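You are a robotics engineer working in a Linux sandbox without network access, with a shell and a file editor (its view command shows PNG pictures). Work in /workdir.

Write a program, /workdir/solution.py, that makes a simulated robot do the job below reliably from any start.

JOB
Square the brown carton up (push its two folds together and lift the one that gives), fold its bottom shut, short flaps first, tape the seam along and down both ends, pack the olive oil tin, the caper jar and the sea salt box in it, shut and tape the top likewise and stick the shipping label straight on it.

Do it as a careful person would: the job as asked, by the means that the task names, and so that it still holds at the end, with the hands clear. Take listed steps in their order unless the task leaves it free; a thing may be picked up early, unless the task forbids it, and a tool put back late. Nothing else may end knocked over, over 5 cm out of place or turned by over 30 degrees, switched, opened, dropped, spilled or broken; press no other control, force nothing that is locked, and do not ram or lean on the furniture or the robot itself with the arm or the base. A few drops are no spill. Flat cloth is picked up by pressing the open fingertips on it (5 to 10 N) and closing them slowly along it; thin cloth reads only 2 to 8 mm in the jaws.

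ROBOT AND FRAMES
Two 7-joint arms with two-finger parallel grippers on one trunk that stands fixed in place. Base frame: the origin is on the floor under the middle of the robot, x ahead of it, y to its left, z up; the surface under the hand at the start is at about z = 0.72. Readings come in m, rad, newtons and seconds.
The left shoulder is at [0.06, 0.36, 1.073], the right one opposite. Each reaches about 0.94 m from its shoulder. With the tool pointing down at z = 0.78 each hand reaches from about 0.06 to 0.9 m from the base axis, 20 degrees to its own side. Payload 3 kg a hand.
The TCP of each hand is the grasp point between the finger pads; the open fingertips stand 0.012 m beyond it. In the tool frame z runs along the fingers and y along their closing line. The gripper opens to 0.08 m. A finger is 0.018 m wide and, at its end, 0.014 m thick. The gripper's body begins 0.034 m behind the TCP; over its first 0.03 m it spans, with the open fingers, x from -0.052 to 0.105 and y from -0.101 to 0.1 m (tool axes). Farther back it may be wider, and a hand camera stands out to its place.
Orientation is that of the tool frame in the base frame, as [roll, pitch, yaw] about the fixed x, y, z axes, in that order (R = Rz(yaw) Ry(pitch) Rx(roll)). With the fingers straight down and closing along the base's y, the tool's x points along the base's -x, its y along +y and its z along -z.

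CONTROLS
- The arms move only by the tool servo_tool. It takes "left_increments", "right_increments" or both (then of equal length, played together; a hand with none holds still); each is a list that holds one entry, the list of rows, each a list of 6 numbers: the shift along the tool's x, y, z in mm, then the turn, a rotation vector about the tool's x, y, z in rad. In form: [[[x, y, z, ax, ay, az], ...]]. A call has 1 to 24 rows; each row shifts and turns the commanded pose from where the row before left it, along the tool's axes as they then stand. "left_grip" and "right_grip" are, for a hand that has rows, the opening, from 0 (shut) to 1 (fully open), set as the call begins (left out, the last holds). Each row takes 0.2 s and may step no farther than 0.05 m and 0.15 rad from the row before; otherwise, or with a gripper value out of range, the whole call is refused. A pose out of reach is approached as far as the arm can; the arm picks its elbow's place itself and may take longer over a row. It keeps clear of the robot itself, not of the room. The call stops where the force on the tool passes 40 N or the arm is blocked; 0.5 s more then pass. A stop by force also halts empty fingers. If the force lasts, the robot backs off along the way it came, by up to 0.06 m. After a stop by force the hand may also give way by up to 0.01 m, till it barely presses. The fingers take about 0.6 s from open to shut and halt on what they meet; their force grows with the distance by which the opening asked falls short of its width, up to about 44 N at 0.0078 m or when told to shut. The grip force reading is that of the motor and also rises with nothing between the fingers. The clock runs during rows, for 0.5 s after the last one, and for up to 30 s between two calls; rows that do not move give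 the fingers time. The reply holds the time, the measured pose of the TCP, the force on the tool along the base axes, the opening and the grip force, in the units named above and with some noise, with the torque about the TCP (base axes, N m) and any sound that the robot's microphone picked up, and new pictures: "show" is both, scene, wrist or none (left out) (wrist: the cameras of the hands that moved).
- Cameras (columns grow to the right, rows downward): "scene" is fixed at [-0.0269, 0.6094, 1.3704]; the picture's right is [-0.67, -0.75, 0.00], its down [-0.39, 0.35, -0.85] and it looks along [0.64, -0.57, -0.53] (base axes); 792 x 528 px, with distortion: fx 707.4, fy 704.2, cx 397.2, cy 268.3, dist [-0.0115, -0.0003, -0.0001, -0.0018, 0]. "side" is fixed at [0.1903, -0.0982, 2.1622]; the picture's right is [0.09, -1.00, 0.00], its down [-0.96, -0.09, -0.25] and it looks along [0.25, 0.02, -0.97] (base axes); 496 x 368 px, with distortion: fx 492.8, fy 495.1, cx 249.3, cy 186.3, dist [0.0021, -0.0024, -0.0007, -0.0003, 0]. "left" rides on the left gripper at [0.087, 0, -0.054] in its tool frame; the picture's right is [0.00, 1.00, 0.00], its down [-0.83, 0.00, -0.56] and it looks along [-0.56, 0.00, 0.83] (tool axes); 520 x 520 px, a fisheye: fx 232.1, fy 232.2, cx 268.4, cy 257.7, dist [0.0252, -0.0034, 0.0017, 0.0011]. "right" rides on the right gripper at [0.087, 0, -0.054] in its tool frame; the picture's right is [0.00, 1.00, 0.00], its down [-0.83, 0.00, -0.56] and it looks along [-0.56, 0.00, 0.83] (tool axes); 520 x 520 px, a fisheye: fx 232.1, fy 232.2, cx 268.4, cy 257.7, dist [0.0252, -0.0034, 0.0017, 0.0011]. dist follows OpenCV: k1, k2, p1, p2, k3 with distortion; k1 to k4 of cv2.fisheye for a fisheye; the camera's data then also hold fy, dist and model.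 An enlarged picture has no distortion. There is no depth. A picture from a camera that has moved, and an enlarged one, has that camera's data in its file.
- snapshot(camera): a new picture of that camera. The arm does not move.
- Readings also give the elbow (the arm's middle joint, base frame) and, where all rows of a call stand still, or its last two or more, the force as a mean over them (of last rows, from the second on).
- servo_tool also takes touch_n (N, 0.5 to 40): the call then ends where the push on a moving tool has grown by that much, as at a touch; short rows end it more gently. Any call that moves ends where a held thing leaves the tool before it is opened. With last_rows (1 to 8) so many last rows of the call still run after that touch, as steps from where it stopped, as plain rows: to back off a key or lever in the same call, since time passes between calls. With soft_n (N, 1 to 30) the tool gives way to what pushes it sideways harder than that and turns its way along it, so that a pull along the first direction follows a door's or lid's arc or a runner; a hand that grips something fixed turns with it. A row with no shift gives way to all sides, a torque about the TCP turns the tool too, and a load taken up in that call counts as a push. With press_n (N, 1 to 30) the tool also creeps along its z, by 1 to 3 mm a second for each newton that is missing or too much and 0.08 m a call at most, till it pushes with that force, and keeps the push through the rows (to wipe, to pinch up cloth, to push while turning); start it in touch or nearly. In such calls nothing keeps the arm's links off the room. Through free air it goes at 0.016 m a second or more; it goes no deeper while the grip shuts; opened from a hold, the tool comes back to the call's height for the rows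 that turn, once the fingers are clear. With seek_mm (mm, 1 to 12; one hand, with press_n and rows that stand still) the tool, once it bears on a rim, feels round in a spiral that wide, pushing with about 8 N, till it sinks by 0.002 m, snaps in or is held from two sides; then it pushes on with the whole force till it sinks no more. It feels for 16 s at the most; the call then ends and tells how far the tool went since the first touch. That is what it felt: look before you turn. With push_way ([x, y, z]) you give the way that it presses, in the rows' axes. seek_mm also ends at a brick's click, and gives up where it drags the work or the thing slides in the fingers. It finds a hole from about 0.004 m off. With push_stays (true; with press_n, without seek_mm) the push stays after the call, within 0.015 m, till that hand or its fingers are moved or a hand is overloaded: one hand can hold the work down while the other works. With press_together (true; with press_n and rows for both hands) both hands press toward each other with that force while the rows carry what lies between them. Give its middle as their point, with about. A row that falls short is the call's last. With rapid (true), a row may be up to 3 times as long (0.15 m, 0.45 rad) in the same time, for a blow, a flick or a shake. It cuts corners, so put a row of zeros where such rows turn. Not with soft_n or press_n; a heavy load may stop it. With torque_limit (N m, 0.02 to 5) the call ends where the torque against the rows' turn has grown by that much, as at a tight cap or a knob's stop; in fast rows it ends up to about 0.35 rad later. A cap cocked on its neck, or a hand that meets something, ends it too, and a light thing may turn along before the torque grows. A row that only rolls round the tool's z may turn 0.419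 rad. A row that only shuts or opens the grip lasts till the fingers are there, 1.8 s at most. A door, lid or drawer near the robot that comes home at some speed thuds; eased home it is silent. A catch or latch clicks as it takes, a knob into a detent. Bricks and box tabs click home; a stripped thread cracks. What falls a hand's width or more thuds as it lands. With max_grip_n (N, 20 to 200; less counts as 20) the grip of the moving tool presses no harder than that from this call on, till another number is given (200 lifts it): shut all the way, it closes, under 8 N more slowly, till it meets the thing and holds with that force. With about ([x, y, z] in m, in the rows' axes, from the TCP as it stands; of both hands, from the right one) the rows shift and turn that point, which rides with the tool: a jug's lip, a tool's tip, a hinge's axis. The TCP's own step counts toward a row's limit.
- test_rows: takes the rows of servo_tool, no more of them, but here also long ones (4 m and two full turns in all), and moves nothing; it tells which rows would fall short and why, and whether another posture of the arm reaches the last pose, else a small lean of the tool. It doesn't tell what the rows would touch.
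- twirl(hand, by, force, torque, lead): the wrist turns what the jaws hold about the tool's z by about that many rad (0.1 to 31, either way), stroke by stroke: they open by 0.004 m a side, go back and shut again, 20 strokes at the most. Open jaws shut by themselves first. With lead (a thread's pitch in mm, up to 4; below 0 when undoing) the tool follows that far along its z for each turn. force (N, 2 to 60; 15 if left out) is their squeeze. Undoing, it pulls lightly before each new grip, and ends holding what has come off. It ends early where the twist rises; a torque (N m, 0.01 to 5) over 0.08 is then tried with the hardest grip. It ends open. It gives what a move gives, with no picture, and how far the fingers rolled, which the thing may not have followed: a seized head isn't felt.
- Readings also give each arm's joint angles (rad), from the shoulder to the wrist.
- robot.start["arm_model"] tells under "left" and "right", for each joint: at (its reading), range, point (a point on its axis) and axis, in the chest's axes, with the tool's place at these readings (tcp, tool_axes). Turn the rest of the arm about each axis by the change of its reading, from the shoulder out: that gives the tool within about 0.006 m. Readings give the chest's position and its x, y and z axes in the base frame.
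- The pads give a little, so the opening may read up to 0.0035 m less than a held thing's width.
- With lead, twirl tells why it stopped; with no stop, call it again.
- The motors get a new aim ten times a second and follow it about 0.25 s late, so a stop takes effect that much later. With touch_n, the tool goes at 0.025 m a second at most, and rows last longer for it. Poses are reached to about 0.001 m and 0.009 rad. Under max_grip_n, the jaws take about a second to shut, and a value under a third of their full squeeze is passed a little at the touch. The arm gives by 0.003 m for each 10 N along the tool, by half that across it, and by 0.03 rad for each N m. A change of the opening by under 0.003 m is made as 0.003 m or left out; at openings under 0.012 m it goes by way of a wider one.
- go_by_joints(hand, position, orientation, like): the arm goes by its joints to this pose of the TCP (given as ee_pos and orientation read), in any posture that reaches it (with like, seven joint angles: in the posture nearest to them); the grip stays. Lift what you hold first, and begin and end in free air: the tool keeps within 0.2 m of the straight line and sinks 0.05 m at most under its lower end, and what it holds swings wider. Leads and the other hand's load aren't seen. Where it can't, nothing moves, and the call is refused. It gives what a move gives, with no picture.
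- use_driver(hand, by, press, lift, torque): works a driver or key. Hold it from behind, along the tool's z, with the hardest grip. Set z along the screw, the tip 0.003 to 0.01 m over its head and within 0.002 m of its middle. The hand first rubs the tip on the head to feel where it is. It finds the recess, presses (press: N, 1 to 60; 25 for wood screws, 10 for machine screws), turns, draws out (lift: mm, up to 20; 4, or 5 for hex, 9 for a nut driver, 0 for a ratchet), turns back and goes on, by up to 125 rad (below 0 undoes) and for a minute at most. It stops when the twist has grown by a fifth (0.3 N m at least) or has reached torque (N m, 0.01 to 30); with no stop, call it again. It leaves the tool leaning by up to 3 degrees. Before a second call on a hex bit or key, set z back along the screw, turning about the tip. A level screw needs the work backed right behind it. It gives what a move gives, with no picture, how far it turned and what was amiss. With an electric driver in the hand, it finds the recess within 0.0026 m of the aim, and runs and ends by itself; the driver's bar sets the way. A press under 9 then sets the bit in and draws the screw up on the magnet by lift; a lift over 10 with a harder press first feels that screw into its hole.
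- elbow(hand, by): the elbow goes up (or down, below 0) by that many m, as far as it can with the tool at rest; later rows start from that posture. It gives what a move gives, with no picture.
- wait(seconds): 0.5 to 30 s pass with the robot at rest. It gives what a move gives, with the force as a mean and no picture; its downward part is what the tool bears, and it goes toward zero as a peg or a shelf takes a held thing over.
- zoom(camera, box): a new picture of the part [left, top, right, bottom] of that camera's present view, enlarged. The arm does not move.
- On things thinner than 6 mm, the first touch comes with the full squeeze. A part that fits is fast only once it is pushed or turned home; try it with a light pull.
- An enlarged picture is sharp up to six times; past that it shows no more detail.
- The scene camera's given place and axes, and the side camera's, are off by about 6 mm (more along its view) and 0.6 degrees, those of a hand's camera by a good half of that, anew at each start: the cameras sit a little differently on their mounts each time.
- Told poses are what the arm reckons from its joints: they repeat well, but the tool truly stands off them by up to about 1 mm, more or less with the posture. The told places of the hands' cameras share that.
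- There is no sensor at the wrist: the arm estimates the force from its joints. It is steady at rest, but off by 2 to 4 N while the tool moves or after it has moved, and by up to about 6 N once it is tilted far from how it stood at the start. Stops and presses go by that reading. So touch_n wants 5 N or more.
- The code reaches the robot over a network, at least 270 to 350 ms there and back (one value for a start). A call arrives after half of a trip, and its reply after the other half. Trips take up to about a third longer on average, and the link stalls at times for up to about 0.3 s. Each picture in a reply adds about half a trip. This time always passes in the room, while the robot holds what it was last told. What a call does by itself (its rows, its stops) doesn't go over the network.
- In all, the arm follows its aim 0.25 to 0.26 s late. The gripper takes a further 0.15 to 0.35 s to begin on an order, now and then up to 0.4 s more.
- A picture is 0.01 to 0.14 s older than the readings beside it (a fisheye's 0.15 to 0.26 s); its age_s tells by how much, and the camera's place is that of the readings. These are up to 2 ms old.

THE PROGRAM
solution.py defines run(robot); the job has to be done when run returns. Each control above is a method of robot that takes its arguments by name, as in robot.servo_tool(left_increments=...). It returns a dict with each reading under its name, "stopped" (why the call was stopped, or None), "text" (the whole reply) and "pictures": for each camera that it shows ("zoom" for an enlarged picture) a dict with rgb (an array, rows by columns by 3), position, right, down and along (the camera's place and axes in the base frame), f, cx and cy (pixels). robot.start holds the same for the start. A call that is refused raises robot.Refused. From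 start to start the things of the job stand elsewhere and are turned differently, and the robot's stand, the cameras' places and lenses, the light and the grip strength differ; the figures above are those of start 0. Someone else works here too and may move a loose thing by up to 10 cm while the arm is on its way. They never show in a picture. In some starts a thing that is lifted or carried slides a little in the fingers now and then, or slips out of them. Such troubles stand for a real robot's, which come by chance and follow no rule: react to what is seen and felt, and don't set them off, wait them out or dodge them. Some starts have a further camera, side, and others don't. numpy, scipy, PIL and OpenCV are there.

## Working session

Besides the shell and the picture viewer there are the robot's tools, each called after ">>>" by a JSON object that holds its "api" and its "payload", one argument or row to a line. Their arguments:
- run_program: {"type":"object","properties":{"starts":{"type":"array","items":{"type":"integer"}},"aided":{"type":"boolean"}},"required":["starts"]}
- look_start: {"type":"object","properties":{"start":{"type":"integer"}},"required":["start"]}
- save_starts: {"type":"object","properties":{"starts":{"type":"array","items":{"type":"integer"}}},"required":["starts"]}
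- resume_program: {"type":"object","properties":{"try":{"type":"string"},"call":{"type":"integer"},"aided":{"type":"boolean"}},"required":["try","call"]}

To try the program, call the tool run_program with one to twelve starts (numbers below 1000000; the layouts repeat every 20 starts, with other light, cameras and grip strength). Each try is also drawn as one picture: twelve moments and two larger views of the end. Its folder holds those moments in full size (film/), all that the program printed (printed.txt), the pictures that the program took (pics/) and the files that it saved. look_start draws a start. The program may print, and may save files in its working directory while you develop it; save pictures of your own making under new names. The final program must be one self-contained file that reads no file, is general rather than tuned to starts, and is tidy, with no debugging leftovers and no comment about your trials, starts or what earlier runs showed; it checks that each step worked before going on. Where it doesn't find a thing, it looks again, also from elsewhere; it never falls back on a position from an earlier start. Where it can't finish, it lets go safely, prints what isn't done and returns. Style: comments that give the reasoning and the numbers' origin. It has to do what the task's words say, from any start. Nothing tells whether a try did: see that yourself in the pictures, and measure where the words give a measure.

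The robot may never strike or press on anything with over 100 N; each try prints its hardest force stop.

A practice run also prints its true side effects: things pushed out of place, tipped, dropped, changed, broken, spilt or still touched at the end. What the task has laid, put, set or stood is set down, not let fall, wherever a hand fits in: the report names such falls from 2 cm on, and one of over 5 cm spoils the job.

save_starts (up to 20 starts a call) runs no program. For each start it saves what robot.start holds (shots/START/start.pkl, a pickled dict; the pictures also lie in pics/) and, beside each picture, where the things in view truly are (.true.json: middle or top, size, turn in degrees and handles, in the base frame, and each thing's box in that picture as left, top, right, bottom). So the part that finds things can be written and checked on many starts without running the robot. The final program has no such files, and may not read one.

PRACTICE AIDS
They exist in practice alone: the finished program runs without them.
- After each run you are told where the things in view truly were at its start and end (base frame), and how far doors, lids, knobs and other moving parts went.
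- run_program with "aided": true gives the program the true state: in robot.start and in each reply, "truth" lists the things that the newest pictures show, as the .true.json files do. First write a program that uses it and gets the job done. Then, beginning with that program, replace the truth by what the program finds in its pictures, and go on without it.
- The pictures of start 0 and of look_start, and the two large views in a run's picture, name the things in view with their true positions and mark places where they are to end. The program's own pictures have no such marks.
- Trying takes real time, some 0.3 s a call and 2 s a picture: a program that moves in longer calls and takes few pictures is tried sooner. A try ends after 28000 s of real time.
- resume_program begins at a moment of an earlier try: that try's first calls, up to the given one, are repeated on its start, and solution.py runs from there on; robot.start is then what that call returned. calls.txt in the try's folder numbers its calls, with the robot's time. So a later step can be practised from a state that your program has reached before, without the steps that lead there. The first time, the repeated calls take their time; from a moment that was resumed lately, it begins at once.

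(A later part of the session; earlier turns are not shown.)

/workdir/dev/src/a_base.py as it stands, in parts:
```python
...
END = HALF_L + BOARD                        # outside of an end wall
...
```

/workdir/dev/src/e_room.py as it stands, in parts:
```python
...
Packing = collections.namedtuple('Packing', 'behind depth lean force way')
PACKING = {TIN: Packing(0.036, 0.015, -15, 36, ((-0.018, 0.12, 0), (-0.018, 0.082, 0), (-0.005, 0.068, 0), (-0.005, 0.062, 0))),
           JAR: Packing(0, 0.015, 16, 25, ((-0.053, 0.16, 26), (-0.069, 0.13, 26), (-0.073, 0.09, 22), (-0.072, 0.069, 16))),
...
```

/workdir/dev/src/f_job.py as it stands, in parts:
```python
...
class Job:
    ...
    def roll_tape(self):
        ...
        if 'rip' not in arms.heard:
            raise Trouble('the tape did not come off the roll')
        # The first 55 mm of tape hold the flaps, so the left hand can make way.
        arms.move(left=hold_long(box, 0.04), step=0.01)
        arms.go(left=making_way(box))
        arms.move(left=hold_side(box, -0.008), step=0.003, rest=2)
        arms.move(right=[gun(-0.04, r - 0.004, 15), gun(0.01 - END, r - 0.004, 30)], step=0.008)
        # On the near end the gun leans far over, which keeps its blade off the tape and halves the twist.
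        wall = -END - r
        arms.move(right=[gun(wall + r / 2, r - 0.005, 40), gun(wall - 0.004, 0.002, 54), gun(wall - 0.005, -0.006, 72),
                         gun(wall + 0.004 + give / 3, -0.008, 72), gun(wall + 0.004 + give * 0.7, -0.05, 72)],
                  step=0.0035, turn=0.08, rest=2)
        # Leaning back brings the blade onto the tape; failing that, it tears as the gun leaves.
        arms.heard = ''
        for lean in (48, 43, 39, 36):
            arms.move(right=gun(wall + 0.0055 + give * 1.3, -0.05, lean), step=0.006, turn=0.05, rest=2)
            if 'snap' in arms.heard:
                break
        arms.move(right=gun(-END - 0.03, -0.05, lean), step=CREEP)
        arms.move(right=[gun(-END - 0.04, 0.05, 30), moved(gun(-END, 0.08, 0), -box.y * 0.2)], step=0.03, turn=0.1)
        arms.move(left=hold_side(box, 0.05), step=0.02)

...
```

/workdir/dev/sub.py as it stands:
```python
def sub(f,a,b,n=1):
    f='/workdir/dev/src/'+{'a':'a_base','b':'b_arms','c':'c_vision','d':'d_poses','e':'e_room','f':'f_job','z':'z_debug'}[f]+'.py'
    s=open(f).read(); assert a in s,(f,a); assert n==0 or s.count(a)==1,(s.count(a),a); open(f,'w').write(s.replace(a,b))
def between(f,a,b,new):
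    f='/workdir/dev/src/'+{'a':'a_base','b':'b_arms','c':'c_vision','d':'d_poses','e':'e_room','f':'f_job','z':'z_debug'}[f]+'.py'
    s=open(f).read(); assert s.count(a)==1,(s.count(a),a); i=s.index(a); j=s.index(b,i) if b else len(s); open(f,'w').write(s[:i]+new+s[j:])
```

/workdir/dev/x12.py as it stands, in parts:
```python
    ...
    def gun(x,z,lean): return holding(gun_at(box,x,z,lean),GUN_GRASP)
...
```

```bash
cd /workdir/dev; cat > /tmp/e.py <<'E'
from sub import *
sub('e','(-0.005, 0.068, 0), (-0.005, 0.062, 0))','(-0.005, 0.068, 0), (-0.005, 0.058, 0))')
sub('f','''        wall = -END - r
''','''        # The top's strip ends over the middle of the wall, which the bottom's has reached from below.
        wall, low = -END - r, -0.05 if self.posture == 'upended' else -0.045
''')
sub('f','gun(wall + 0.004 + give * 0.7, -0.05, 72)','gun(wall + 0.004 + give * 0.7, low, 72)')
sub('f','gun(wall + 0.0055 + give * 1.3, -0.05, lean)','gun(wall + 0.0055 + give * 1.3, low, lean)')
sub('f','gun(-END - 0.03, -0.05, lean)','gun(-END - 0.03, low, lean)')
E
PYTHONPATH=.:$PYTHONPATH python /tmp/e.py; ./B; cat > S <<'E'
#!/bin/bash
# S run: one line of events for each start
for d in /workdir/runs/$1_start*; do echo -n "== ${d##*start}: "; grep -v "moved .*->\|^\[\| see \|hover\|plan_\|find_\|refit\|  cal\|gun lifted\|gun after\|label None\|lies v.* 0\.0\|test_ \|FORCE.*(-\?[0-9]*,-\?2[0-9]," $d/log.txt | sed 's/ servo heard//; s/rip/r/g; s/snap/S/g; s/; the commanded.*//; s/^ *//' | cut -c1-130 | tr '\n' ';' ; echo; done
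E
chmod +x S
```

```text
(no output)
```

>>> {"api": "run_program", "payload": {
  "starts": [161,162,165,169,172,174,176,177,178,179,182,184],
  "aided": true
}}

```text
start 161: the program ran to its end; ended at 1134 s after 479 calls; force stops 0; side effects: none; picture: runs/102_start161/film.png
truly, at the start (base frame, m): brown carton middle [0.524, -0.131, 0.722], turned -102.0 degrees; olive oil tin middle [0.454, 0.08, 0.74], turned -110.0 degrees; brown carton inside top [0.481, -0.121, 0.793], turned -102.0 degrees; caper jar middle [0.764, 0.087, 0.753], turned 89.0 degrees; sea salt box middle [0.608, 0.108, 0.74], turned -26.0 degrees; shipping label middle [0.711, -0.043, 0.795], turned -76.0 degrees; blue lid middle [0.598, 0.265, 0.732], turned -90.0 degrees; oil cruet middle [0.683, 0.34, 0.767], turned -90.0 degrees; yellow stopper middle [0.683, 0.265, 0.733], turned -90.0 degrees; salt pot middle [0.598, 0.34, 0.743], turned -90.0 degrees; green lid middle [0.513, 0.265, 0.732], turned -90.0 degrees; oregano pot middle [0.513, 0.34, 0.743], turned -90.0 degrees; brown carton back top flap middle [0.58, -0.285, 0.731], turned to 0.0 degrees (shut 90.0, open 0.0); brown carton back wall middle [0.495, -0.267, 0.731], turned to 178.0 degrees (shut 90.0, open 0.0); black lid middle [0.428, 0.265, 0.732], turned -90.0 degrees; brown carton right wall middle [0.488, -0.302, 0.724], turned to 2.0 degrees (shut 90.0, open 0.0)
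truly, at the end (base frame, m): brown carton middle [0.441, -0.178, 0.772], turned 4.0 degrees; olive oil tin middle [0.476, -0.249, 0.747], turned 4.0 degrees; brown carton inside top [0.447, -0.25, 0.728], turned 4.0 degrees; caper jar middle [0.377, -0.256, 0.76], turned 19.0 degrees; sea salt box middle [0.455, -0.251, 0.787], turned -176.0 degrees; shipping label middle [0.446, -0.213, 0.825], turned -86.0 degrees; brown carton front top flap middle [0.444, -0.214, 0.823], turned to 90.2 degrees (shut 90.0, open 0.0); brown carton back top flap middle [0.451, -0.286, 0.823], turned to 90.2 degrees (shut 90.0, open 0.0); brown carton left top flap middle [0.377, -0.255, 0.819], turned to 89.9 degrees (shut 90.0, open 0.0); brown carton right top flap middle [0.519, -0.245, 0.819], turned to 89.9 degrees (shut 90.0, open 0.0); brown carton back wall middle [0.454, -0.321, 0.772], turned to 90.9 degrees (shut 90.0, open 0.0); brown carton left wall middle [0.341, -0.258, 0.772], turned to 89.1 degrees (shut 90.0, open 0.0); brown carton right wall middle [0.554, -0.242, 0.772], turned to 89.1 degrees (shut 90.0, open 0.0); red tape gun middle [0.533, -0.462, 0.749], turned 11.0 degrees; brown carton front bottom flap middle [0.444, -0.214, 0.722], turned to 90.0 degrees (shut 90.0, open 0.0); brown carton left bottom flap middle [0.377, -0.255, 0.725], turned to 89.7 degrees (shut 90.0, open 0.0)
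truly, parts that move: brown carton back top flap turns from 90 (shut) to 0 (open) degrees: 0 at the start, -137.6 to 90.3 on the way, 90.2 at the end; brown carton back wall turns from 90 (shut) to 0 (open) degrees: 178 at the start, 80.7 to 178 on the way, 90.9 at the end; brown carton right wall turns from 90 (shut) to 0 (open) degrees: 2 at the start, 2 to 99.3 on the way, 89.1 at the end; brown carton front top flap turns from 90 (shut) to 0 (open) degrees: 0 at the start, -143.4 to 90.3 on the way, 90.2 at the end; brown carton back bottom flap turns from 90 (shut) to 0 (open) degrees: 0 at the start, -1.3 to 90.3 on the way, 90 at the end; brown carton right bottom flap turns from 90 (shut) to 0 (open) degrees: -0 at the start, -0 to 143.9 on the way, 89.7 at the end; brown carton left top flap turns from 90 (shut) to 0 (open) degrees: 0 at the start, -3.7 to 107.4 on the way, 89.9 at the end; brown carton left wall turns from 90 (shut) to 0 (open) degrees: 2 at the start, 2 to 99.3 on the way, 89.1 at the end

start 162: the program ran to its end; ended at 1117 s after 476 calls; force stops 0; side effects: none; picture: runs/102_start162/film.png
truly, at the start (base frame, m): brown carton middle [0.532, -0.028, 0.722], turned -72.0 degrees; olive oil tin middle [0.485, 0.247, 0.74], turned 9.0 degrees; brown carton inside top [0.49, -0.042, 0.793], turned -72.0 degrees; caper jar middle [0.587, 0.157, 0.753], turned -26.0 degrees; sea salt box middle [0.831, 0.198, 0.74], turned 160.0 degrees; shipping label middle [0.747, 0.074, 0.795], turned -87.0 degrees; brown carton back bottom flap middle [0.493, -0.188, 0.731], turned to 0.0 degrees (shut 90.0, open 0.0); brown carton right bottom flap middle [0.507, -0.22, 0.724], turned to -0.0 degrees (shut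 90.0, open 0.0); brown carton back wall middle [0.575, -0.161, 0.731], turned to 178.0 degrees (shut 90.0, open 0.0); brown carton right wall middle [0.586, -0.195, 0.724], turned to 2.0 degrees (shut 90.0, open 0.0); brown carton front bottom flap middle [0.45, -0.054, 0.722], turned to 0.0 degrees (shut 90.0, open 0.0); brown carton back top flap middle [0.657, -0.135, 0.731], turned to 0.0 degrees (shut 90.0, open 0.0); brown carton left bottom flap middle [0.443, -0.02, 0.728], turned to 0.0 degrees (shut 90.0, open 0.0); brown carton right top flap middle [0.664, -0.17, 0.724], turned to -0.0 degrees (shut 90.0, open 0.0); green lid middle [0.563, 0.365, 0.732], turned -90.0 degrees; brown carton left wall middle [0.521, 0.005, 0.728], turned to 2.0 degrees (shut 90.0, open 0.0)
truly, at the end (base frame, m): brown carton middle [0.471, -0.185, 0.772], turned 41.0 degrees; olive oil tin middle [0.541, -0.218, 0.747], turned 42.0 degrees; brown carton inside top [0.518, -0.239, 0.728], turned 41.0 degrees; caper jar middle [0.47, -0.284, 0.76], turned -60.0 degrees; sea salt box middle [0.519, -0.233, 0.785], turned -138.0 degrees; shipping label middle [0.498, -0.208, 0.825], turned -49.0 degrees; brown carton back top flap middle [0.544, -0.265, 0.823], turned to 90.2 degrees (shut 90.0, open 0.0); brown carton front top flap middle [0.494, -0.212, 0.823], turned to 90.2 degrees (shut 90.0, open 0.0); brown carton left top flap middle [0.465, -0.285, 0.819], turned to 89.9 degrees (shut 90.0, open 0.0); brown carton right top flap middle [0.573, -0.192, 0.819], turned to 89.9 degrees (shut 90.0, open 0.0); brown carton back wall middle [0.567, -0.292, 0.772], turned to 90.9 degrees (shut 90.0, open 0.0); red tape gun middle [0.635, -0.367, 0.749], turned 12.0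 degrees; brown carton left wall middle [0.439, -0.309, 0.772], turned to 89.1 degrees (shut 90.0, open 0.0); brown carton right wall middle [0.599, -0.168, 0.772], turned to 89.1 degrees (shut 90.0, open 0.0); brown carton back bottom flap middle [0.544, -0.265, 0.722], turned to 90.0 degrees (shut 90.0, open 0.0); brown carton front bottom flap middle [0.494, -0.212, 0.722], turned to 90.0 degrees (shut 90.0, open 0.0)
truly, parts that move: brown carton back bottom flap turns from 90 (shut) to 0 (open) degrees: 0 at the start, -1.3 to 90.4 on the way, 90 at the end; brown carton right bottom flap turns from 90 (shut) to 0 (open) degrees: -0 at the start, -0 to 148.1 on the way, 89.7 at the end; brown carton back wall turns from 90 (shut) to 0 (open) degrees: 178 at the start, 81.7 to 178 on the way, 90.9 at the end; brown carton right wall turns from 90 (shut) to 0 (open) degrees: 2 at the start, 2 to 98.3 on the way, 89.1 at the end; brown carton front bottom flap turns from 90 (shut) to 0 (open) degrees: 0 at the start, -0.3 to 90.4 on the way, 90 at the end; brown carton back top flap turns from 90 (shut) to 0 (open) degrees: 0 at the start, -137.4 to 90.3 on the way, 90.2 at the end; brown carton left bottom flap turns from 90 (shut) to 0 (open) degrees: 0 at the start, 0 to 138.1 on the way, 89.7 at the end; brown carton right top flap turns from 90 (shut) to 0 (open) degrees: -0 at the start, -3.9 to 98 on the way, 89.9 at the end

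start 165: the program ran to its end; ended at 1238 s after 540 calls; force stops 0; side effects: none; picture: runs/102_start165/film.png
truly, at the start (base frame, m): brown carton middle [0.518, -0.125, 0.722], turned -90.0 degrees; olive oil tin middle [0.422, 0.16, 0.74], turned -38.0 degrees; brown carton inside top [0.473, -0.125, 0.793], turned -90.0 degrees; caper jar middle [0.596, 0.136, 0.753], turned -19.0 degrees; sea salt box middle [0.755, 0.088, 0.74], turned -99.0 degrees; shipping label middle [0.743, -0.045, 0.795], turned -90.0 degrees; green lid middle [0.513, 0.265, 0.732], turned -90.0 degrees; blue lid middle [0.598, 0.265, 0.732], turned -90.0 degrees; black lid middle [0.428, 0.265, 0.732], turned -90.0 degrees; brown carton back top flap middle [0.604, -0.265, 0.731], turned to 0.0 degrees (shut 90.0, open 0.0); oregano pot middle [0.513, 0.34, 0.743], turned -90.0 degrees; brown carton right top flap middle [0.6, -0.3, 0.724], turned to -0.0 degrees (shut 90.0, open 0.0); salt pot middle [0.598, 0.34, 0.743], turned -90.0 degrees; yellow stopper middle [0.683, 0.265, 0.733], turned -90.0 degrees; brown carton back wall middle [0.518, -0.265, 0.731], turned to 178.0 degrees (shut 90.0, open 0.0); pepper pot middle [0.428, 0.34, 0.743], turned -90.0 degrees
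truly, at the end (base frame, m): brown carton middle [0.452, -0.138, 0.772], turned 1.0 degrees; olive oil tin middle [0.479, -0.206, 0.746], turned -180.0 degrees; brown carton inside top [0.454, -0.21, 0.728], turned 1.0 degrees; caper jar middle [0.383, -0.212, 0.76], turned -97.0 degrees; sea salt box middle [0.459, -0.205, 0.785], turned -180.0 degrees; shipping label middle [0.458, -0.174, 0.825], turned -88.0 degrees; brown carton front top flap middle [0.453, -0.174, 0.823], turned to 90.2 degrees (shut 90.0, open 0.0); brown carton back top flap middle [0.456, -0.246, 0.823], turned to 90.2 degrees (shut 90.0, open 0.0); brown carton left top flap middle [0.383, -0.211, 0.819], turned to 89.9 degrees (shut 90.0, open 0.0); brown carton right top flap middle [0.526, -0.208, 0.819], turned to 89.9 degrees (shut 90.0, open 0.0); brown carton back wall middle [0.457, -0.282, 0.772], turned to 90.8 degrees (shut 90.0, open 0.0); brown carton left wall middle [0.348, -0.213, 0.772], turned to 89.2 degrees (shut 90.0, open 0.0); brown carton right wall middle [0.561, -0.207, 0.772], turned to 89.2 degrees (shut 90.0, open 0.0); brown carton left bottom flap middle [0.383, -0.211, 0.725], turned to 89.7 degrees (shut 90.0, open 0.0); brown carton front bottom flap middle [0.453, -0.174, 0.722], turned to 90.0 degrees (shut 90.0, open 0.0); brown carton back bottom flap middle [0.456, -0.246, 0.722], turned to 90.0 degrees (shut 90.0, open 0.0)
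truly, parts that move: brown carton back top flap turns from 90 (shut) to 0 (open) degrees: 0 at the start, -137.4 to 90.4 on the way, 90.2 at the end; brown carton right top flap turns from 90 (shut) to 0 (open) degrees: -0 at the start, -3.8 to 98 on the way, 89.9 at the end; brown carton back wall turns from 90 (shut) to 0 (open) degrees: 178 at the start, 80.8 to 178 on the way, 90.8 at the end; brown carton right wall turns from 90 (shut) to 0 (open) degrees: 2 at the start, 2 to 99.2 on the way, 89.2 at the end; brown carton back bottom flap turns from 90 (shut) to 0 (open) degrees: 0 at the start, -1.3 to 90.3 on the way, 90 at the end; brown carton right bottom flap turns from 90 (shut) to 0 (open) degrees: -0 at the start, -0.1 to 143.7 on the way, 89.7 at the end; brown carton front top flap turns from 90 (shut) to 0 (open) degrees: 0 at the start, -145.5 to 90.3 on the way, 90.2 at the end; brown carton left top flap turns from 90 (shut) to 0 (open) degrees: 0 at the start, -2.9 to 107.2 on the way, 89.9 at the end

start 169: the program ran to its end; ended at 1197 s after 506 calls; force stops 0; side effects: none; picture: runs/102_start169/film.png
truly, at the start (base frame, m): brown carton middle [0.468, -0.225, 0.722], turned -90.0 degrees; olive oil tin middle [0.466, 0.073, 0.74], turned -24.0 degrees; brown carton inside top [0.423, -0.225, 0.793], turned -90.0 degrees; caper jar middle [0.403, -0.058, 0.753], turned 127.0 degrees; sea salt box middle [0.663, 0.035, 0.74], turned 92.0 degrees; shipping label middle [0.693, -0.145, 0.795], turned -90.0 degrees; green lid middle [0.463, 0.165, 0.732], turned -90.0 degrees; blue lid middle [0.548, 0.165, 0.732], turned -90.0 degrees; black lid middle [0.378, 0.165, 0.732], turned -90.0 degrees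; brown carton back wall middle [0.468, -0.365, 0.731], turned to 178.0 degrees (shut 90.0, open 0.0); brown carton back bottom flap middle [0.382, -0.365, 0.731], turned to 0.0 degrees (shut 90.0, open 0.0); oregano pot middle [0.463, 0.24, 0.743], turned -90.0 degrees; yellow stopper middle [0.633, 0.165, 0.733], turned -90.0 degrees; brown carton right wall middle [0.468, -0.4, 0.724], turned to 2.0 degrees (shut 90.0, open 0.0); salt pot middle [0.548, 0.24, 0.743], turned -90.0 degrees; brown carton right bottom flap middle [0.386, -0.4, 0.724], turned to -0.0 degrees (shut 90.0, open 0.0)
truly, at the end (base frame, m): brown carton middle [0.434, -0.219, 0.772], turned -17.0 degrees; olive oil tin middle [0.439, -0.29, 0.746], turned 163.0 degrees; brown carton inside top [0.413, -0.288, 0.728], turned -17.0 degrees; caper jar middle [0.346, -0.269, 0.76], turned 22.0 degrees; sea salt box middle [0.421, -0.286, 0.786], turned -18.0 degrees; shipping label middle [0.424, -0.255, 0.825], turned -107.0 degrees; brown carton right top flap middle [0.482, -0.309, 0.819], turned to 89.9 degrees (shut 90.0, open 0.0); brown carton left top flap middle [0.346, -0.267, 0.819], turned to 89.9 degrees (shut 90.0, open 0.0); brown carton back top flap middle [0.405, -0.323, 0.823], turned to 90.2 degrees (shut 90.0, open 0.0); brown carton front top flap middle [0.424, -0.253, 0.823], turned to 90.2 degrees (shut 90.0, open 0.0); brown carton right wall middle [0.517, -0.319, 0.772], turned to 89.1 degrees (shut 90.0, open 0.0); brown carton left wall middle [0.312, -0.258, 0.772], turned to 89.1 degrees (shut 90.0, open 0.0); brown carton back wall middle [0.395, -0.357, 0.772], turned to 90.9 degrees (shut 90.0, open 0.0); brown carton left bottom flap middle [0.346, -0.267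, 0.725], turned to 89.7 degrees (shut 90.0, open 0.0); brown carton back bottom flap middle [0.405, -0.323, 0.722], turned to 90.0 degrees (shut 90.0, open 0.0); brown carton front bottom flap middle [0.424, -0.253, 0.722], turned to 90.0 degrees (shut 90.0, open 0.0)
truly, parts that move: brown carton back wall turns from 90 (shut) to 0 (open) degrees: 178 at the start, 80.7 to 178 on the way, 90.9 at the end; brown carton back bottom flap turns from 90 (shut) to 0 (open) degrees: 0 at the start, -1.4 to 90.4 on the way, 90 at the end; brown carton right wall turns from 90 (shut) to 0 (open) degrees: 2 at the start, 2 to 99.3 on the way, 89.1 at the end; brown carton right bottom flap turns from 90 (shut) to 0 (open) degrees: -0 at the start, -0.1 to 152.2 on the way, 89.7 at the end; brown carton back top flap turns from 90 (shut) to 0 (open) degrees: 0 at the start, -140.2 to 90.3 on the way, 90.2 at the end; brown carton right top flap turns from 90 (shut) to 0 (open) degrees: -0 at the start, -4.1 to 98.4 on the way, 89.9 at the end; brown carton front top flap turns from 90 (shut) to 0 (open) degrees: 0 at the start, -141.2 to 90.3 on the way, 90.2 at the end; brown carton left top flap turns from 90 (shut) to 0 (open) degrees: 0 at the start, -2.8 to 105.9 on the way, 89.9 at the end

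start 172: the program ran to its end; ended at 1203 s after 515 calls; force stops 0; side effects: none; picture: runs/102_start172/film.png
truly, at the start (base frame, m): brown carton middle [0.407, -0.108, 0.722], turned -105.0 degrees; olive oil tin middle [0.447, 0.099, 0.74], turned -6.0 degrees; brown carton inside top [0.364, -0.096, 0.793], turned -105.0 degrees; caper jar middle [0.635, 0.132, 0.753], turned -164.0 degrees; sea salt box middle [0.415, 0.229, 0.74], turned 17.0 degrees; shipping label middle [0.612, 0.018, 0.795], turned -97.0 degrees; brown carton front top flap middle [0.491, -0.13, 0.722], turned to 0.0 degrees (shut 90.0, open 0.0); brown carton back top flap middle [0.454, -0.265, 0.731], turned to 0.0 degrees (shut 90.0, open 0.0); brown carton left top flap middle [0.496, -0.095, 0.728], turned to 0.0 degrees (shut 90.0, open 0.0); brown carton right top flap middle [0.441, -0.298, 0.724], turned to -0.0 degrees (shut 90.0, open 0.0); brown carton back wall middle [0.371, -0.243, 0.731], turned to 178.0 degrees (shut 90.0, open 0.0); brown carton left wall middle [0.417, -0.074, 0.728], turned to 2.0 degrees (shut 90.0, open 0.0); red tape gun middle [0.52, -0.404, 0.749], turned 13.0 degrees; brown carton right wall middle [0.361, -0.277, 0.724], turned to 2.0 degrees (shut 90.0, open 0.0); label feeder middle [0.638, 0.014, 0.757], turned -97.0 degrees; yellow stopper middle [0.583, 0.315, 0.733], turned -90.0 degrees
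truly, at the end (base frame, m): brown carton middle [0.48, -0.138, 0.772], turned 55.0 degrees; olive oil tin middle [0.553, -0.156, 0.747], turned -125.0 degrees; caper jar middle [0.5, -0.238, 0.76], turned 174.0 degrees; sea salt box middle [0.541, -0.173, 0.785], turned 54.0 degrees; shipping label middle [0.513, -0.158, 0.825], turned -35.0 degrees; brown carton front top flap middle [0.509, -0.159, 0.823], turned to 90.2 degrees (shut 90.0, open 0.0); brown carton back top flap middle [0.569, -0.199, 0.823], turned to 90.2 degrees (shut 90.0, open 0.0); brown carton right top flap middle [0.58, -0.121, 0.819], turned to 89.9 degrees (shut 90.0, open 0.0); brown carton left top flap middle [0.497, -0.237, 0.819], turned to 89.9 degrees (shut 90.0, open 0.0); brown carton back wall middle [0.598, -0.22, 0.772], turned to 90.9 degrees (shut 90.0, open 0.0); brown carton right wall middle [0.601, -0.092, 0.772], turned to 89.1 degrees (shut 90.0, open 0.0); brown carton left wall middle [0.477, -0.266, 0.772], turned to 89.1 degrees (shut 90.0, open 0.0); carton leaflet middle [0.814, -0.293, 0.853], turned -85.0 degrees; red tape gun middle [0.52, -0.399, 0.749], turned 14.0 degrees; brown carton front bottom flap middle [0.509, -0.159, 0.722], turned to 90.0 degrees (shut 90.0, open 0.0); brown carton back bottom flap middle [0.569, -0.199, 0.722], turned to 90.0 degrees (shut 90.0, open 0.0)
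truly, parts that move: brown carton front top flap turns from 90 (shut) to 0 (open) degrees: 0 at the start, -143.5 to 90.3 on the way, 90.2 at the end; brown carton back top flap turns from 90 (shut) to 0 (open) degrees: 0 at the start, -138.3 to 90.3 on the way, 90.2 at the end; brown carton left top flap turns from 90 (shut) to 0 (open) degrees: 0 at the start, -2.1 to 107 on the way, 89.9 at the end; brown carton right top flap turns from 90 (shut) to 0 (open) degrees: -0 at the start, -4.1 to 97.8 on the way, 89.9 at the end; brown carton back wall turns from 90 (shut) to 0 (open) degrees: 178 at the start, 81.4 to 178 on the way, 90.9 at the end; brown carton left wall turns from 90 (shut) to 0 (open) degrees: 2 at the start, 2 to 98.6 on the way, 89.1 at the end; brown carton right wall turns from 90 (shut) to 0 (open) degrees: 2 at the start, 2 to 98.6 on the way, 89.1 at the end; brown carton back bottom flap turns from 90 (shut) to 0 (open) degrees: 0 at the start, -1.3 to 90.3 on the way, 90 at the end

start 174: the program ran to its end; ended at 1323 s after 548 calls; force stops 0; side effects: none; picture: runs/102_start174/film.png
truly, at the start (base frame, m): brown carton middle [0.484, -0.116, 0.722], turned -90.0 degrees; olive oil tin middle [0.385, 0.138, 0.74], turned -69.0 degrees; brown carton inside top [0.439, -0.116, 0.793], turned -90.0 degrees; caper jar middle [0.311, -0.001, 0.753], turned 151.0 degrees; sea salt box middle [0.618, 0.133, 0.74], turned 62.0 degrees; shipping label middle [0.669, -0.01, 0.795], turned -77.0 degrees; brown carton back wall middle [0.485, -0.255, 0.731], turned to 178.0 degrees (shut 90.0, open 0.0); brown carton back bottom flap middle [0.398, -0.256, 0.731], turned to 0.0 degrees (shut 90.0,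 open 0.0); brown carton right wall middle [0.485, -0.291, 0.724], turned to 2.0 degrees (shut 90.0, open 0.0); brown carton right bottom flap middle [0.402, -0.291, 0.724], turned to -0.0 degrees (shut 90.0, open 0.0); brown carton back top flap middle [0.571, -0.255, 0.731], turned to 0.0 degrees (shut 90.0, open 0.0); blue lid middle [0.498, 0.265, 0.732], turned -90.0 degrees; yellow stopper middle [0.583, 0.265, 0.733], turned -90.0 degrees; oil cruet middle [0.583, 0.34, 0.767], turned -90.0 degrees; brown carton right top flap middle [0.567, -0.29, 0.724], turned to -0.0 degrees (shut 90.0, open 0.0); salt pot middle [0.498, 0.34, 0.743], turned -90.0 degrees
truly, at the end (base frame, m): brown carton middle [0.403, -0.149, 0.772], turned 0.0 degrees; olive oil tin middle [0.427, -0.219, 0.746], turned 178.0 degrees; brown carton inside top [0.403, -0.221, 0.728], turned 0.0 degrees; caper jar middle [0.332, -0.22, 0.76], turned 75.0 degrees; sea salt box middle [0.407, -0.215, 0.785], turned 179.0 degrees; shipping label middle [0.403, -0.186, 0.825], turned -90.0 degrees; brown carton front top flap middle [0.403, -0.185, 0.823], turned to 90.2 degrees (shut 90.0, open 0.0); brown carton back top flap middle [0.405, -0.257, 0.823], turned to 90.2 degrees (shut 90.0, open 0.0); brown carton left top flap middle [0.333, -0.221, 0.819], turned to 89.9 degrees (shut 90.0, open 0.0); brown carton right top flap middle [0.475, -0.221, 0.819], turned to 89.9 degrees (shut 90.0, open 0.0); brown carton back wall middle [0.405, -0.293, 0.772], turned to 90.8 degrees (shut 90.0, open 0.0); brown carton left wall middle [0.297, -0.221, 0.772], turned to 89.2 degrees (shut 90.0, open 0.0); brown carton right wall middle [0.511, -0.22, 0.772], turned to 89.2 degrees (shut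 90.0, open 0.0); red tape gun middle [0.48, -0.46, 0.749], turned 11.0 degrees; brown carton left bottom flap middle [0.333, -0.221, 0.725], turned to 89.7 degrees (shut 90.0, open 0.0); brown carton front bottom flap middle [0.403, -0.185, 0.722], turned to 90.0 degrees (shut 90.0, open 0.0)
truly, parts that move: brown carton back wall turns from 90 (shut) to 0 (open) degrees: 178 at the start, 81.5 to 178 on the way, 90.8 at the end; brown carton back bottom flap turns from 90 (shut) to 0 (open) degrees: 0 at the start, -1.3 to 90.3 on the way, 90 at the end; brown carton right wall turns from 90 (shut) to 0 (open) degrees: 2 at the start, 2 to 98.5 on the way, 89.2 at the end; brown carton right bottom flap turns from 90 (shut) to 0 (open) degrees: -0 at the start, -0 to 151 on the way, 89.7 at the end; brown carton back top flap turns from 90 (shut) to 0 (open) degrees: 0 at the start, -139.5 to 90.4 on the way, 90.2 at the end; brown carton right top flap turns from 90 (shut) to 0 (open) degrees: -0 at the start, -3.8 to 98.3 on the way, 89.9 at the end; brown carton front top flap turns from 90 (shut) to 0 (open) degrees: 0 at the start, -143.4 to 90.3 on the way, 90.2 at the end; brown carton left top flap turns from 90 (shut) to 0 (open) degrees: 0 at the start, -3.2 to 101.5 on the way, 89.9 at the end

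start 176: the program ran to its end; ended at 1198 s after 505 calls; force stops 0; side effects: none; picture: runs/102_start176/film.png
truly, at the start (base frame, m): brown carton middle [0.446, -0.229, 0.722], turned -87.0 degrees; olive oil tin middle [0.398, -0.017, 0.74], turned -57.0 degrees; brown carton inside top [0.402, -0.232, 0.793], turned -87.0 degrees; caper jar middle [0.521, -0.054, 0.753], turned -48.0 degrees; sea salt box middle [0.545, 0.041, 0.74], turned 94.0 degrees; shipping label middle [0.666, -0.083, 0.795], turned -110.0 degrees; brown carton back wall middle [0.455, -0.369, 0.731], turned to 178.0 degrees (shut 90.0, open 0.0); brown carton back bottom flap middle [0.369, -0.374, 0.731], turned to 0.0 degrees (shut 90.0, open 0.0); brown carton right wall middle [0.457, -0.404, 0.724], turned to 2.0 degrees (shut 90.0, open 0.0); brown carton right bottom flap middle [0.375, -0.408, 0.724], turned to -0.0 degrees (shut 90.0, open 0.0); brown carton back top flap middle [0.541, -0.363, 0.731], turned to 0.0 degrees (shut 90.0, open 0.0); green lid middle [0.463, 0.165, 0.732], turned -90.0 degrees; brown carton right top flap middle [0.539, -0.399, 0.724], turned to -0.0 degrees (shut 90.0, open 0.0); blue lid middle [0.548, 0.165, 0.732], turned -90.0 degrees; black lid middle [0.378, 0.165, 0.732], turned -90.0 degrees; oregano pot middle [0.463, 0.24, 0.743], turned -90.0 degrees
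truly, at the end (base frame, m): brown carton middle [0.475, -0.21, 0.772], turned -5.0 degrees; olive oil tin middle [0.497, -0.285, 0.747], turned -4.0 degrees; brown carton inside top [0.469, -0.282, 0.728], turned -5.0 degrees; caper jar middle [0.397, -0.273, 0.76], turned -125.0 degrees; shipping label middle [0.475, -0.247, 0.825], turned -95.0 degrees; brown carton front top flap middle [0.472, -0.246, 0.823], turned to 90.2 degrees (shut 90.0, open 0.0); brown carton back top flap middle [0.468, -0.318, 0.823], turned to 90.2 degrees (shut 90.0, open 0.0); brown carton left top flap middle [0.399, -0.275, 0.819], turned to 89.9 degrees (shut 90.0, open 0.0); brown carton right top flap middle [0.541, -0.289, 0.819], turned to 89.9 degrees (shut 90.0, open 0.0); brown carton back wall middle [0.465, -0.354, 0.772], turned to 90.9 degrees (shut 90.0, open 0.0); brown carton left wall middle [0.364, -0.273, 0.772], turned to 89.1 degrees (shut 90.0, open 0.0); brown carton right wall middle [0.576, -0.291, 0.772], turned to 89.1 degrees (shut 90.0, open 0.0); brown carton left bottom flap middle [0.399, -0.275, 0.725], turned to 89.7 degrees (shut 90.0, open 0.0); brown carton front bottom flap middle [0.472, -0.246, 0.722], turned to 90.0 degrees (shut 90.0, open 0.0); brown carton back bottom flap middle [0.468, -0.318, 0.722], turned to 90.0 degrees (shut 90.0, open 0.0); red tape gun middle [0.561, -0.562, 0.749], turned 9.0 degrees
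truly, parts that move: brown carton back wall turns from 90 (shut) to 0 (open) degrees: 178 at the start, 81 to 178 on the way, 90.9 at the end; brown carton back bottom flap turns from 90 (shut) to 0 (open) degrees: 0 at the start, -1.4 to 90.3 on the way, 90 at the end; brown carton right wall turns from 90 (shut) to 0 (open) degrees: 2 at the start, 2 to 99 on the way, 89.1 at the end; brown carton right bottom flap turns from 90 (shut) to 0 (open) degrees: -0 at the start, -0 to 139.2 on the way, 89.7 at the end; brown carton back top flap turns from 90 (shut) to 0 (open) degrees: 0 at the start, -138.4 to 90.4 on the way, 90.2 at the end; brown carton right top flap turns from 90 (shut) to 0 (open) degrees: -0 at the start, -3.8 to 96 on the way, 89.9 at the end; brown carton front top flap turns from 90 (shut) to 0 (open) degrees: 0 at the start, -143.6 to 90.3 on the way, 90.2 at the end; brown carton left top flap turns from 90 (shut) to 0 (open) degrees: 0 at the start, -1.7 to 113 on the way, 89.9 at the end

start 177: the program ran to its end; ended at 1234 s after 519 calls; force stops 0; side effects: none; picture: runs/102_start177/film.png
truly, at the start (base frame, m): brown carton middle [0.487, -0.196, 0.722], turned -123.0 degrees; olive oil tin middle [0.383, 0.035, 0.74], turned -125.0 degrees; brown carton inside top [0.45, -0.172, 0.793], turned -123.0 degrees; caper jar middle [0.539, -0.012, 0.753], turned 19.0 degrees; sea salt box middle [0.648, 0.044, 0.74], turned -102.0 degrees; shipping label middle [0.743, -0.061, 0.795], turned -85.0 degrees; brown carton back top flap middle [0.483, -0.36, 0.731], turned to 0.0 degrees (shut 90.0, open 0.0); brown carton back wall middle [0.411, -0.313, 0.731], turned to 178.0 degrees (shut 90.0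, open 0.0); brown carton right top flap middle [0.461, -0.387, 0.724], turned to -0.0 degrees (shut 90.0, open 0.0); brown carton right wall middle [0.392, -0.343, 0.724], turned to 2.0 degrees (shut 90.0, open 0.0); red tape gun middle [0.483, -0.507, 0.749], turned 10.0 degrees; brown carton back bottom flap middle [0.339, -0.266, 0.731], turned to 0.0 degrees (shut 90.0, open 0.0); brown carton right bottom flap middle [0.323, -0.298, 0.724], turned to -0.0 degrees (shut 90.0, open 0.0); brown carton front top flap middle [0.56, -0.243, 0.722], turned to 0.0 degrees (shut 90.0, open 0.0); brown carton left top flap middle [0.575, -0.211, 0.728], turned to 0.0 degrees (shut 90.0, open 0.0); brown carton left wall middle [0.506, -0.166, 0.728], turned to 2.0 degrees (shut 90.0, open 0.0)
truly, at the end (base frame, m): brown carton middle [0.444, -0.154, 0.772], turned -5.0 degrees; olive oil tin middle [0.468, -0.225, 0.747], turned -4.0 degrees; brown carton inside top [0.438, -0.225, 0.728], turned -5.0 degrees; caper jar middle [0.369, -0.22, 0.76], turned -61.0 degrees; sea salt box middle [0.449, -0.225, 0.786], turned -6.0 degrees; shipping label middle [0.444, -0.187, 0.825], turned -95.0 degrees; brown carton front top flap middle [0.441, -0.189, 0.823], turned to 90.2 degrees (shut 90.0, open 0.0); brown carton back top flap middle [0.437, -0.261, 0.823], turned to 90.2 degrees (shut 90.0, open 0.0); brown carton left top flap middle [0.368, -0.219, 0.819], turned to 89.9 degrees (shut 90.0, open 0.0); brown carton right top flap middle [0.509, -0.232, 0.819], turned to 89.9 degrees (shut 90.0, open 0.0); brown carton back wall middle [0.434, -0.297, 0.772], turned to 91.0 degrees (shut 90.0, open 0.0); brown carton left wall middle [0.332, -0.216, 0.772],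 turned to 89.0 degrees (shut 90.0, open 0.0); brown carton right wall middle [0.545, -0.234, 0.772], turned to 89.0 degrees (shut 90.0, open 0.0); brown carton left bottom flap middle [0.368, -0.219, 0.725], turned to 89.7 degrees (shut 90.0, open 0.0); brown carton front bottom flap middle [0.441, -0.189, 0.722], turned to 90.0 degrees (shut 90.0, open 0.0); brown carton back bottom flap middle [0.437, -0.261, 0.722], turned to 90.0 degrees (shut 90.0, open 0.0)
truly, parts that move: brown carton back top flap turns from 90 (shut) to 0 (open) degrees: 0 at the start, -137.5 to 90.3 on the way, 90.2 at the end; brown carton back wall turns from 90 (shut) to 0 (open) degrees: 178 at the start, 81.2 to 178 on the way, 91 at the end; brown carton right top flap turns from 90 (shut) to 0 (open) degrees: -0 at the start, -3.9 to 96.6 on the way, 89.9 at the end; brown carton right wall turns from 90 (shut) to 0 (open) degrees: 2 at the start, 2 to 98.8 on the way, 89 at the end; brown carton back bottom flap turns from 90 (shut) to 0 (open) degrees: 0 at the start, -1.3 to 90.4 on the way, 90 at the end; brown carton right bottom flap turns from 90 (shut) to 0 (open) degrees: -0 at the start, -0 to 138.6 on the way, 89.7 at the end; brown carton front top flap turns from 90 (shut) to 0 (open) degrees: 0 at the start, -142.2 to 90.3 on the way, 90.2 at the end; brown carton left top flap turns from 90 (shut) to 0 (open) degrees: 0 at the start, -2.9 to 108.7 on the way, 89.9 at the end

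start 178: the program ran to its end; ended at 1170 s after 483 calls; force stops 0; side effects: none; picture: runs/102_start178/film.png
truly, at the start (base frame, m): brown carton middle [0.416, -0.123, 0.722], turned -92.0 degrees; olive oil tin middle [0.368, 0.081, 0.74], turned 61.0 degrees; brown carton inside top [0.372, -0.121, 0.793], turned -92.0 degrees; caper jar middle [0.513, 0.087, 0.753], turned 38.0 degrees; sea salt box middle [0.616, 0.091, 0.74], turned -162.0 degrees; shipping label middle [0.647, -0.029, 0.795], turned -95.0 degrees; brown carton back top flap middle [0.498, -0.265, 0.731], turned to 0.0 degrees (shut 90.0, open 0.0); brown carton back wall middle [0.411, -0.262, 0.731], turned to 178.0 degrees (shut 90.0, open 0.0); brown carton back bottom flap middle [0.325, -0.259, 0.731], turned to 0.0 degrees (shut 90.0, open 0.0); brown carton front top flap middle [0.503, -0.126, 0.722], turned to 0.0 degrees (shut 90.0, open 0.0); red tape gun middle [0.481, -0.463, 0.749], turned 10.0 degrees; brown carton left top flap middle [0.5, -0.09, 0.728], turned to 0.0 degrees (shut 90.0, open 0.0); brown carton left wall middle [0.418, -0.087, 0.728], turned to 2.0 degrees (shut 90.0, open 0.0); blue lid middle [0.498, 0.265, 0.732], turned -90.0 degrees; oil cruet middle [0.583, 0.34, 0.767], turned -90.0 degrees; yellow stopper middle [0.583, 0.265, 0.733], turned -90.0 degrees
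truly, at the end (base frame, m): brown carton middle [0.405, -0.115, 0.772], turned 2.0 degrees; olive oil tin middle [0.434, -0.184, 0.747], turned -179.0 degrees; brown carton inside top [0.407, -0.187, 0.728], turned 2.0 degrees; caper jar middle [0.336, -0.19, 0.76], turned -21.0 degrees; sea salt box middle [0.413, -0.186, 0.785], turned 0.0 degrees; shipping label middle [0.409, -0.151, 0.825], turned -88.0 degrees; brown carton back top flap middle [0.41, -0.223, 0.823], turned to 90.2 degrees (shut 90.0, open 0.0); brown carton front top flap middle [0.406, -0.15, 0.823], turned to 90.2 degrees (shut 90.0, open 0.0); brown carton right top flap middle [0.479, -0.185, 0.819], turned to 89.9 degrees (shut 90.0, open 0.0); brown carton left top flap middle [0.337, -0.189, 0.819], turned to 89.9 degrees (shut 90.0, open 0.0); brown carton back wall middle [0.411, -0.258, 0.772], turned to 90.8 degrees (shut 90.0, open 0.0); brown carton right wall middle [0.515, -0.183, 0.772], turned to 89.2 degrees (shut 90.0, open 0.0); brown carton left wall middle [0.301, -0.19, 0.772], turned to 89.2 degrees (shut 90.0, open 0.0); brown carton left bottom flap middle [0.337, -0.189, 0.725], turned to 89.7 degrees (shut 90.0, open 0.0); brown carton back bottom flap middle [0.41, -0.223, 0.722], turned to 90.0 degrees (shut 90.0, open 0.0); brown carton front bottom flap middle [0.406, -0.15, 0.722], turned to 90.0 degrees (shut 90.0, open 0.0)
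truly, parts that move: brown carton back top flap turns from 90 (shut) to 0 (open) degrees: 0 at the start, -141.2 to 90.3 on the way, 90.2 at the end; brown carton back wall turns from 90 (shut) to 0 (open) degrees: 178 at the start, 81.2 to 178 on the way, 90.8 at the end; brown carton back bottom flap turns from 90 (shut) to 0 (open) degrees: 0 at the start, -1.3 to 90.4 on the way, 90 at the end; brown carton front top flap turns from 90 (shut) to 0 (open) degrees: 0 at the start, -143.5 to 90.3 on the way, 90.2 at the end; brown carton left top flap turns from 90 (shut) to 0 (open) degrees: 0 at the start, -2.9 to 106.8 on the way, 89.9 at the end; brown carton left wall turns from 90 (shut) to 0 (open) degrees: 2 at the start, 2 to 98.8 on the way, 89.2 at the end; brown carton front bottom flap turns from 90 (shut) to 0 (open) degrees: 0 at the start, -0.2 to 90.4 on the way, 90 at the end; brown carton left bottom flap turns from 90 (shut) to 0 (open) degrees: 0 at the start, 0 to 146.2 on the way, 89.7 at the end

start 179: the program ran to its end; ended at 1193 s after 493 calls; force stops 0; side effects: none; picture: runs/102_start179/film.png
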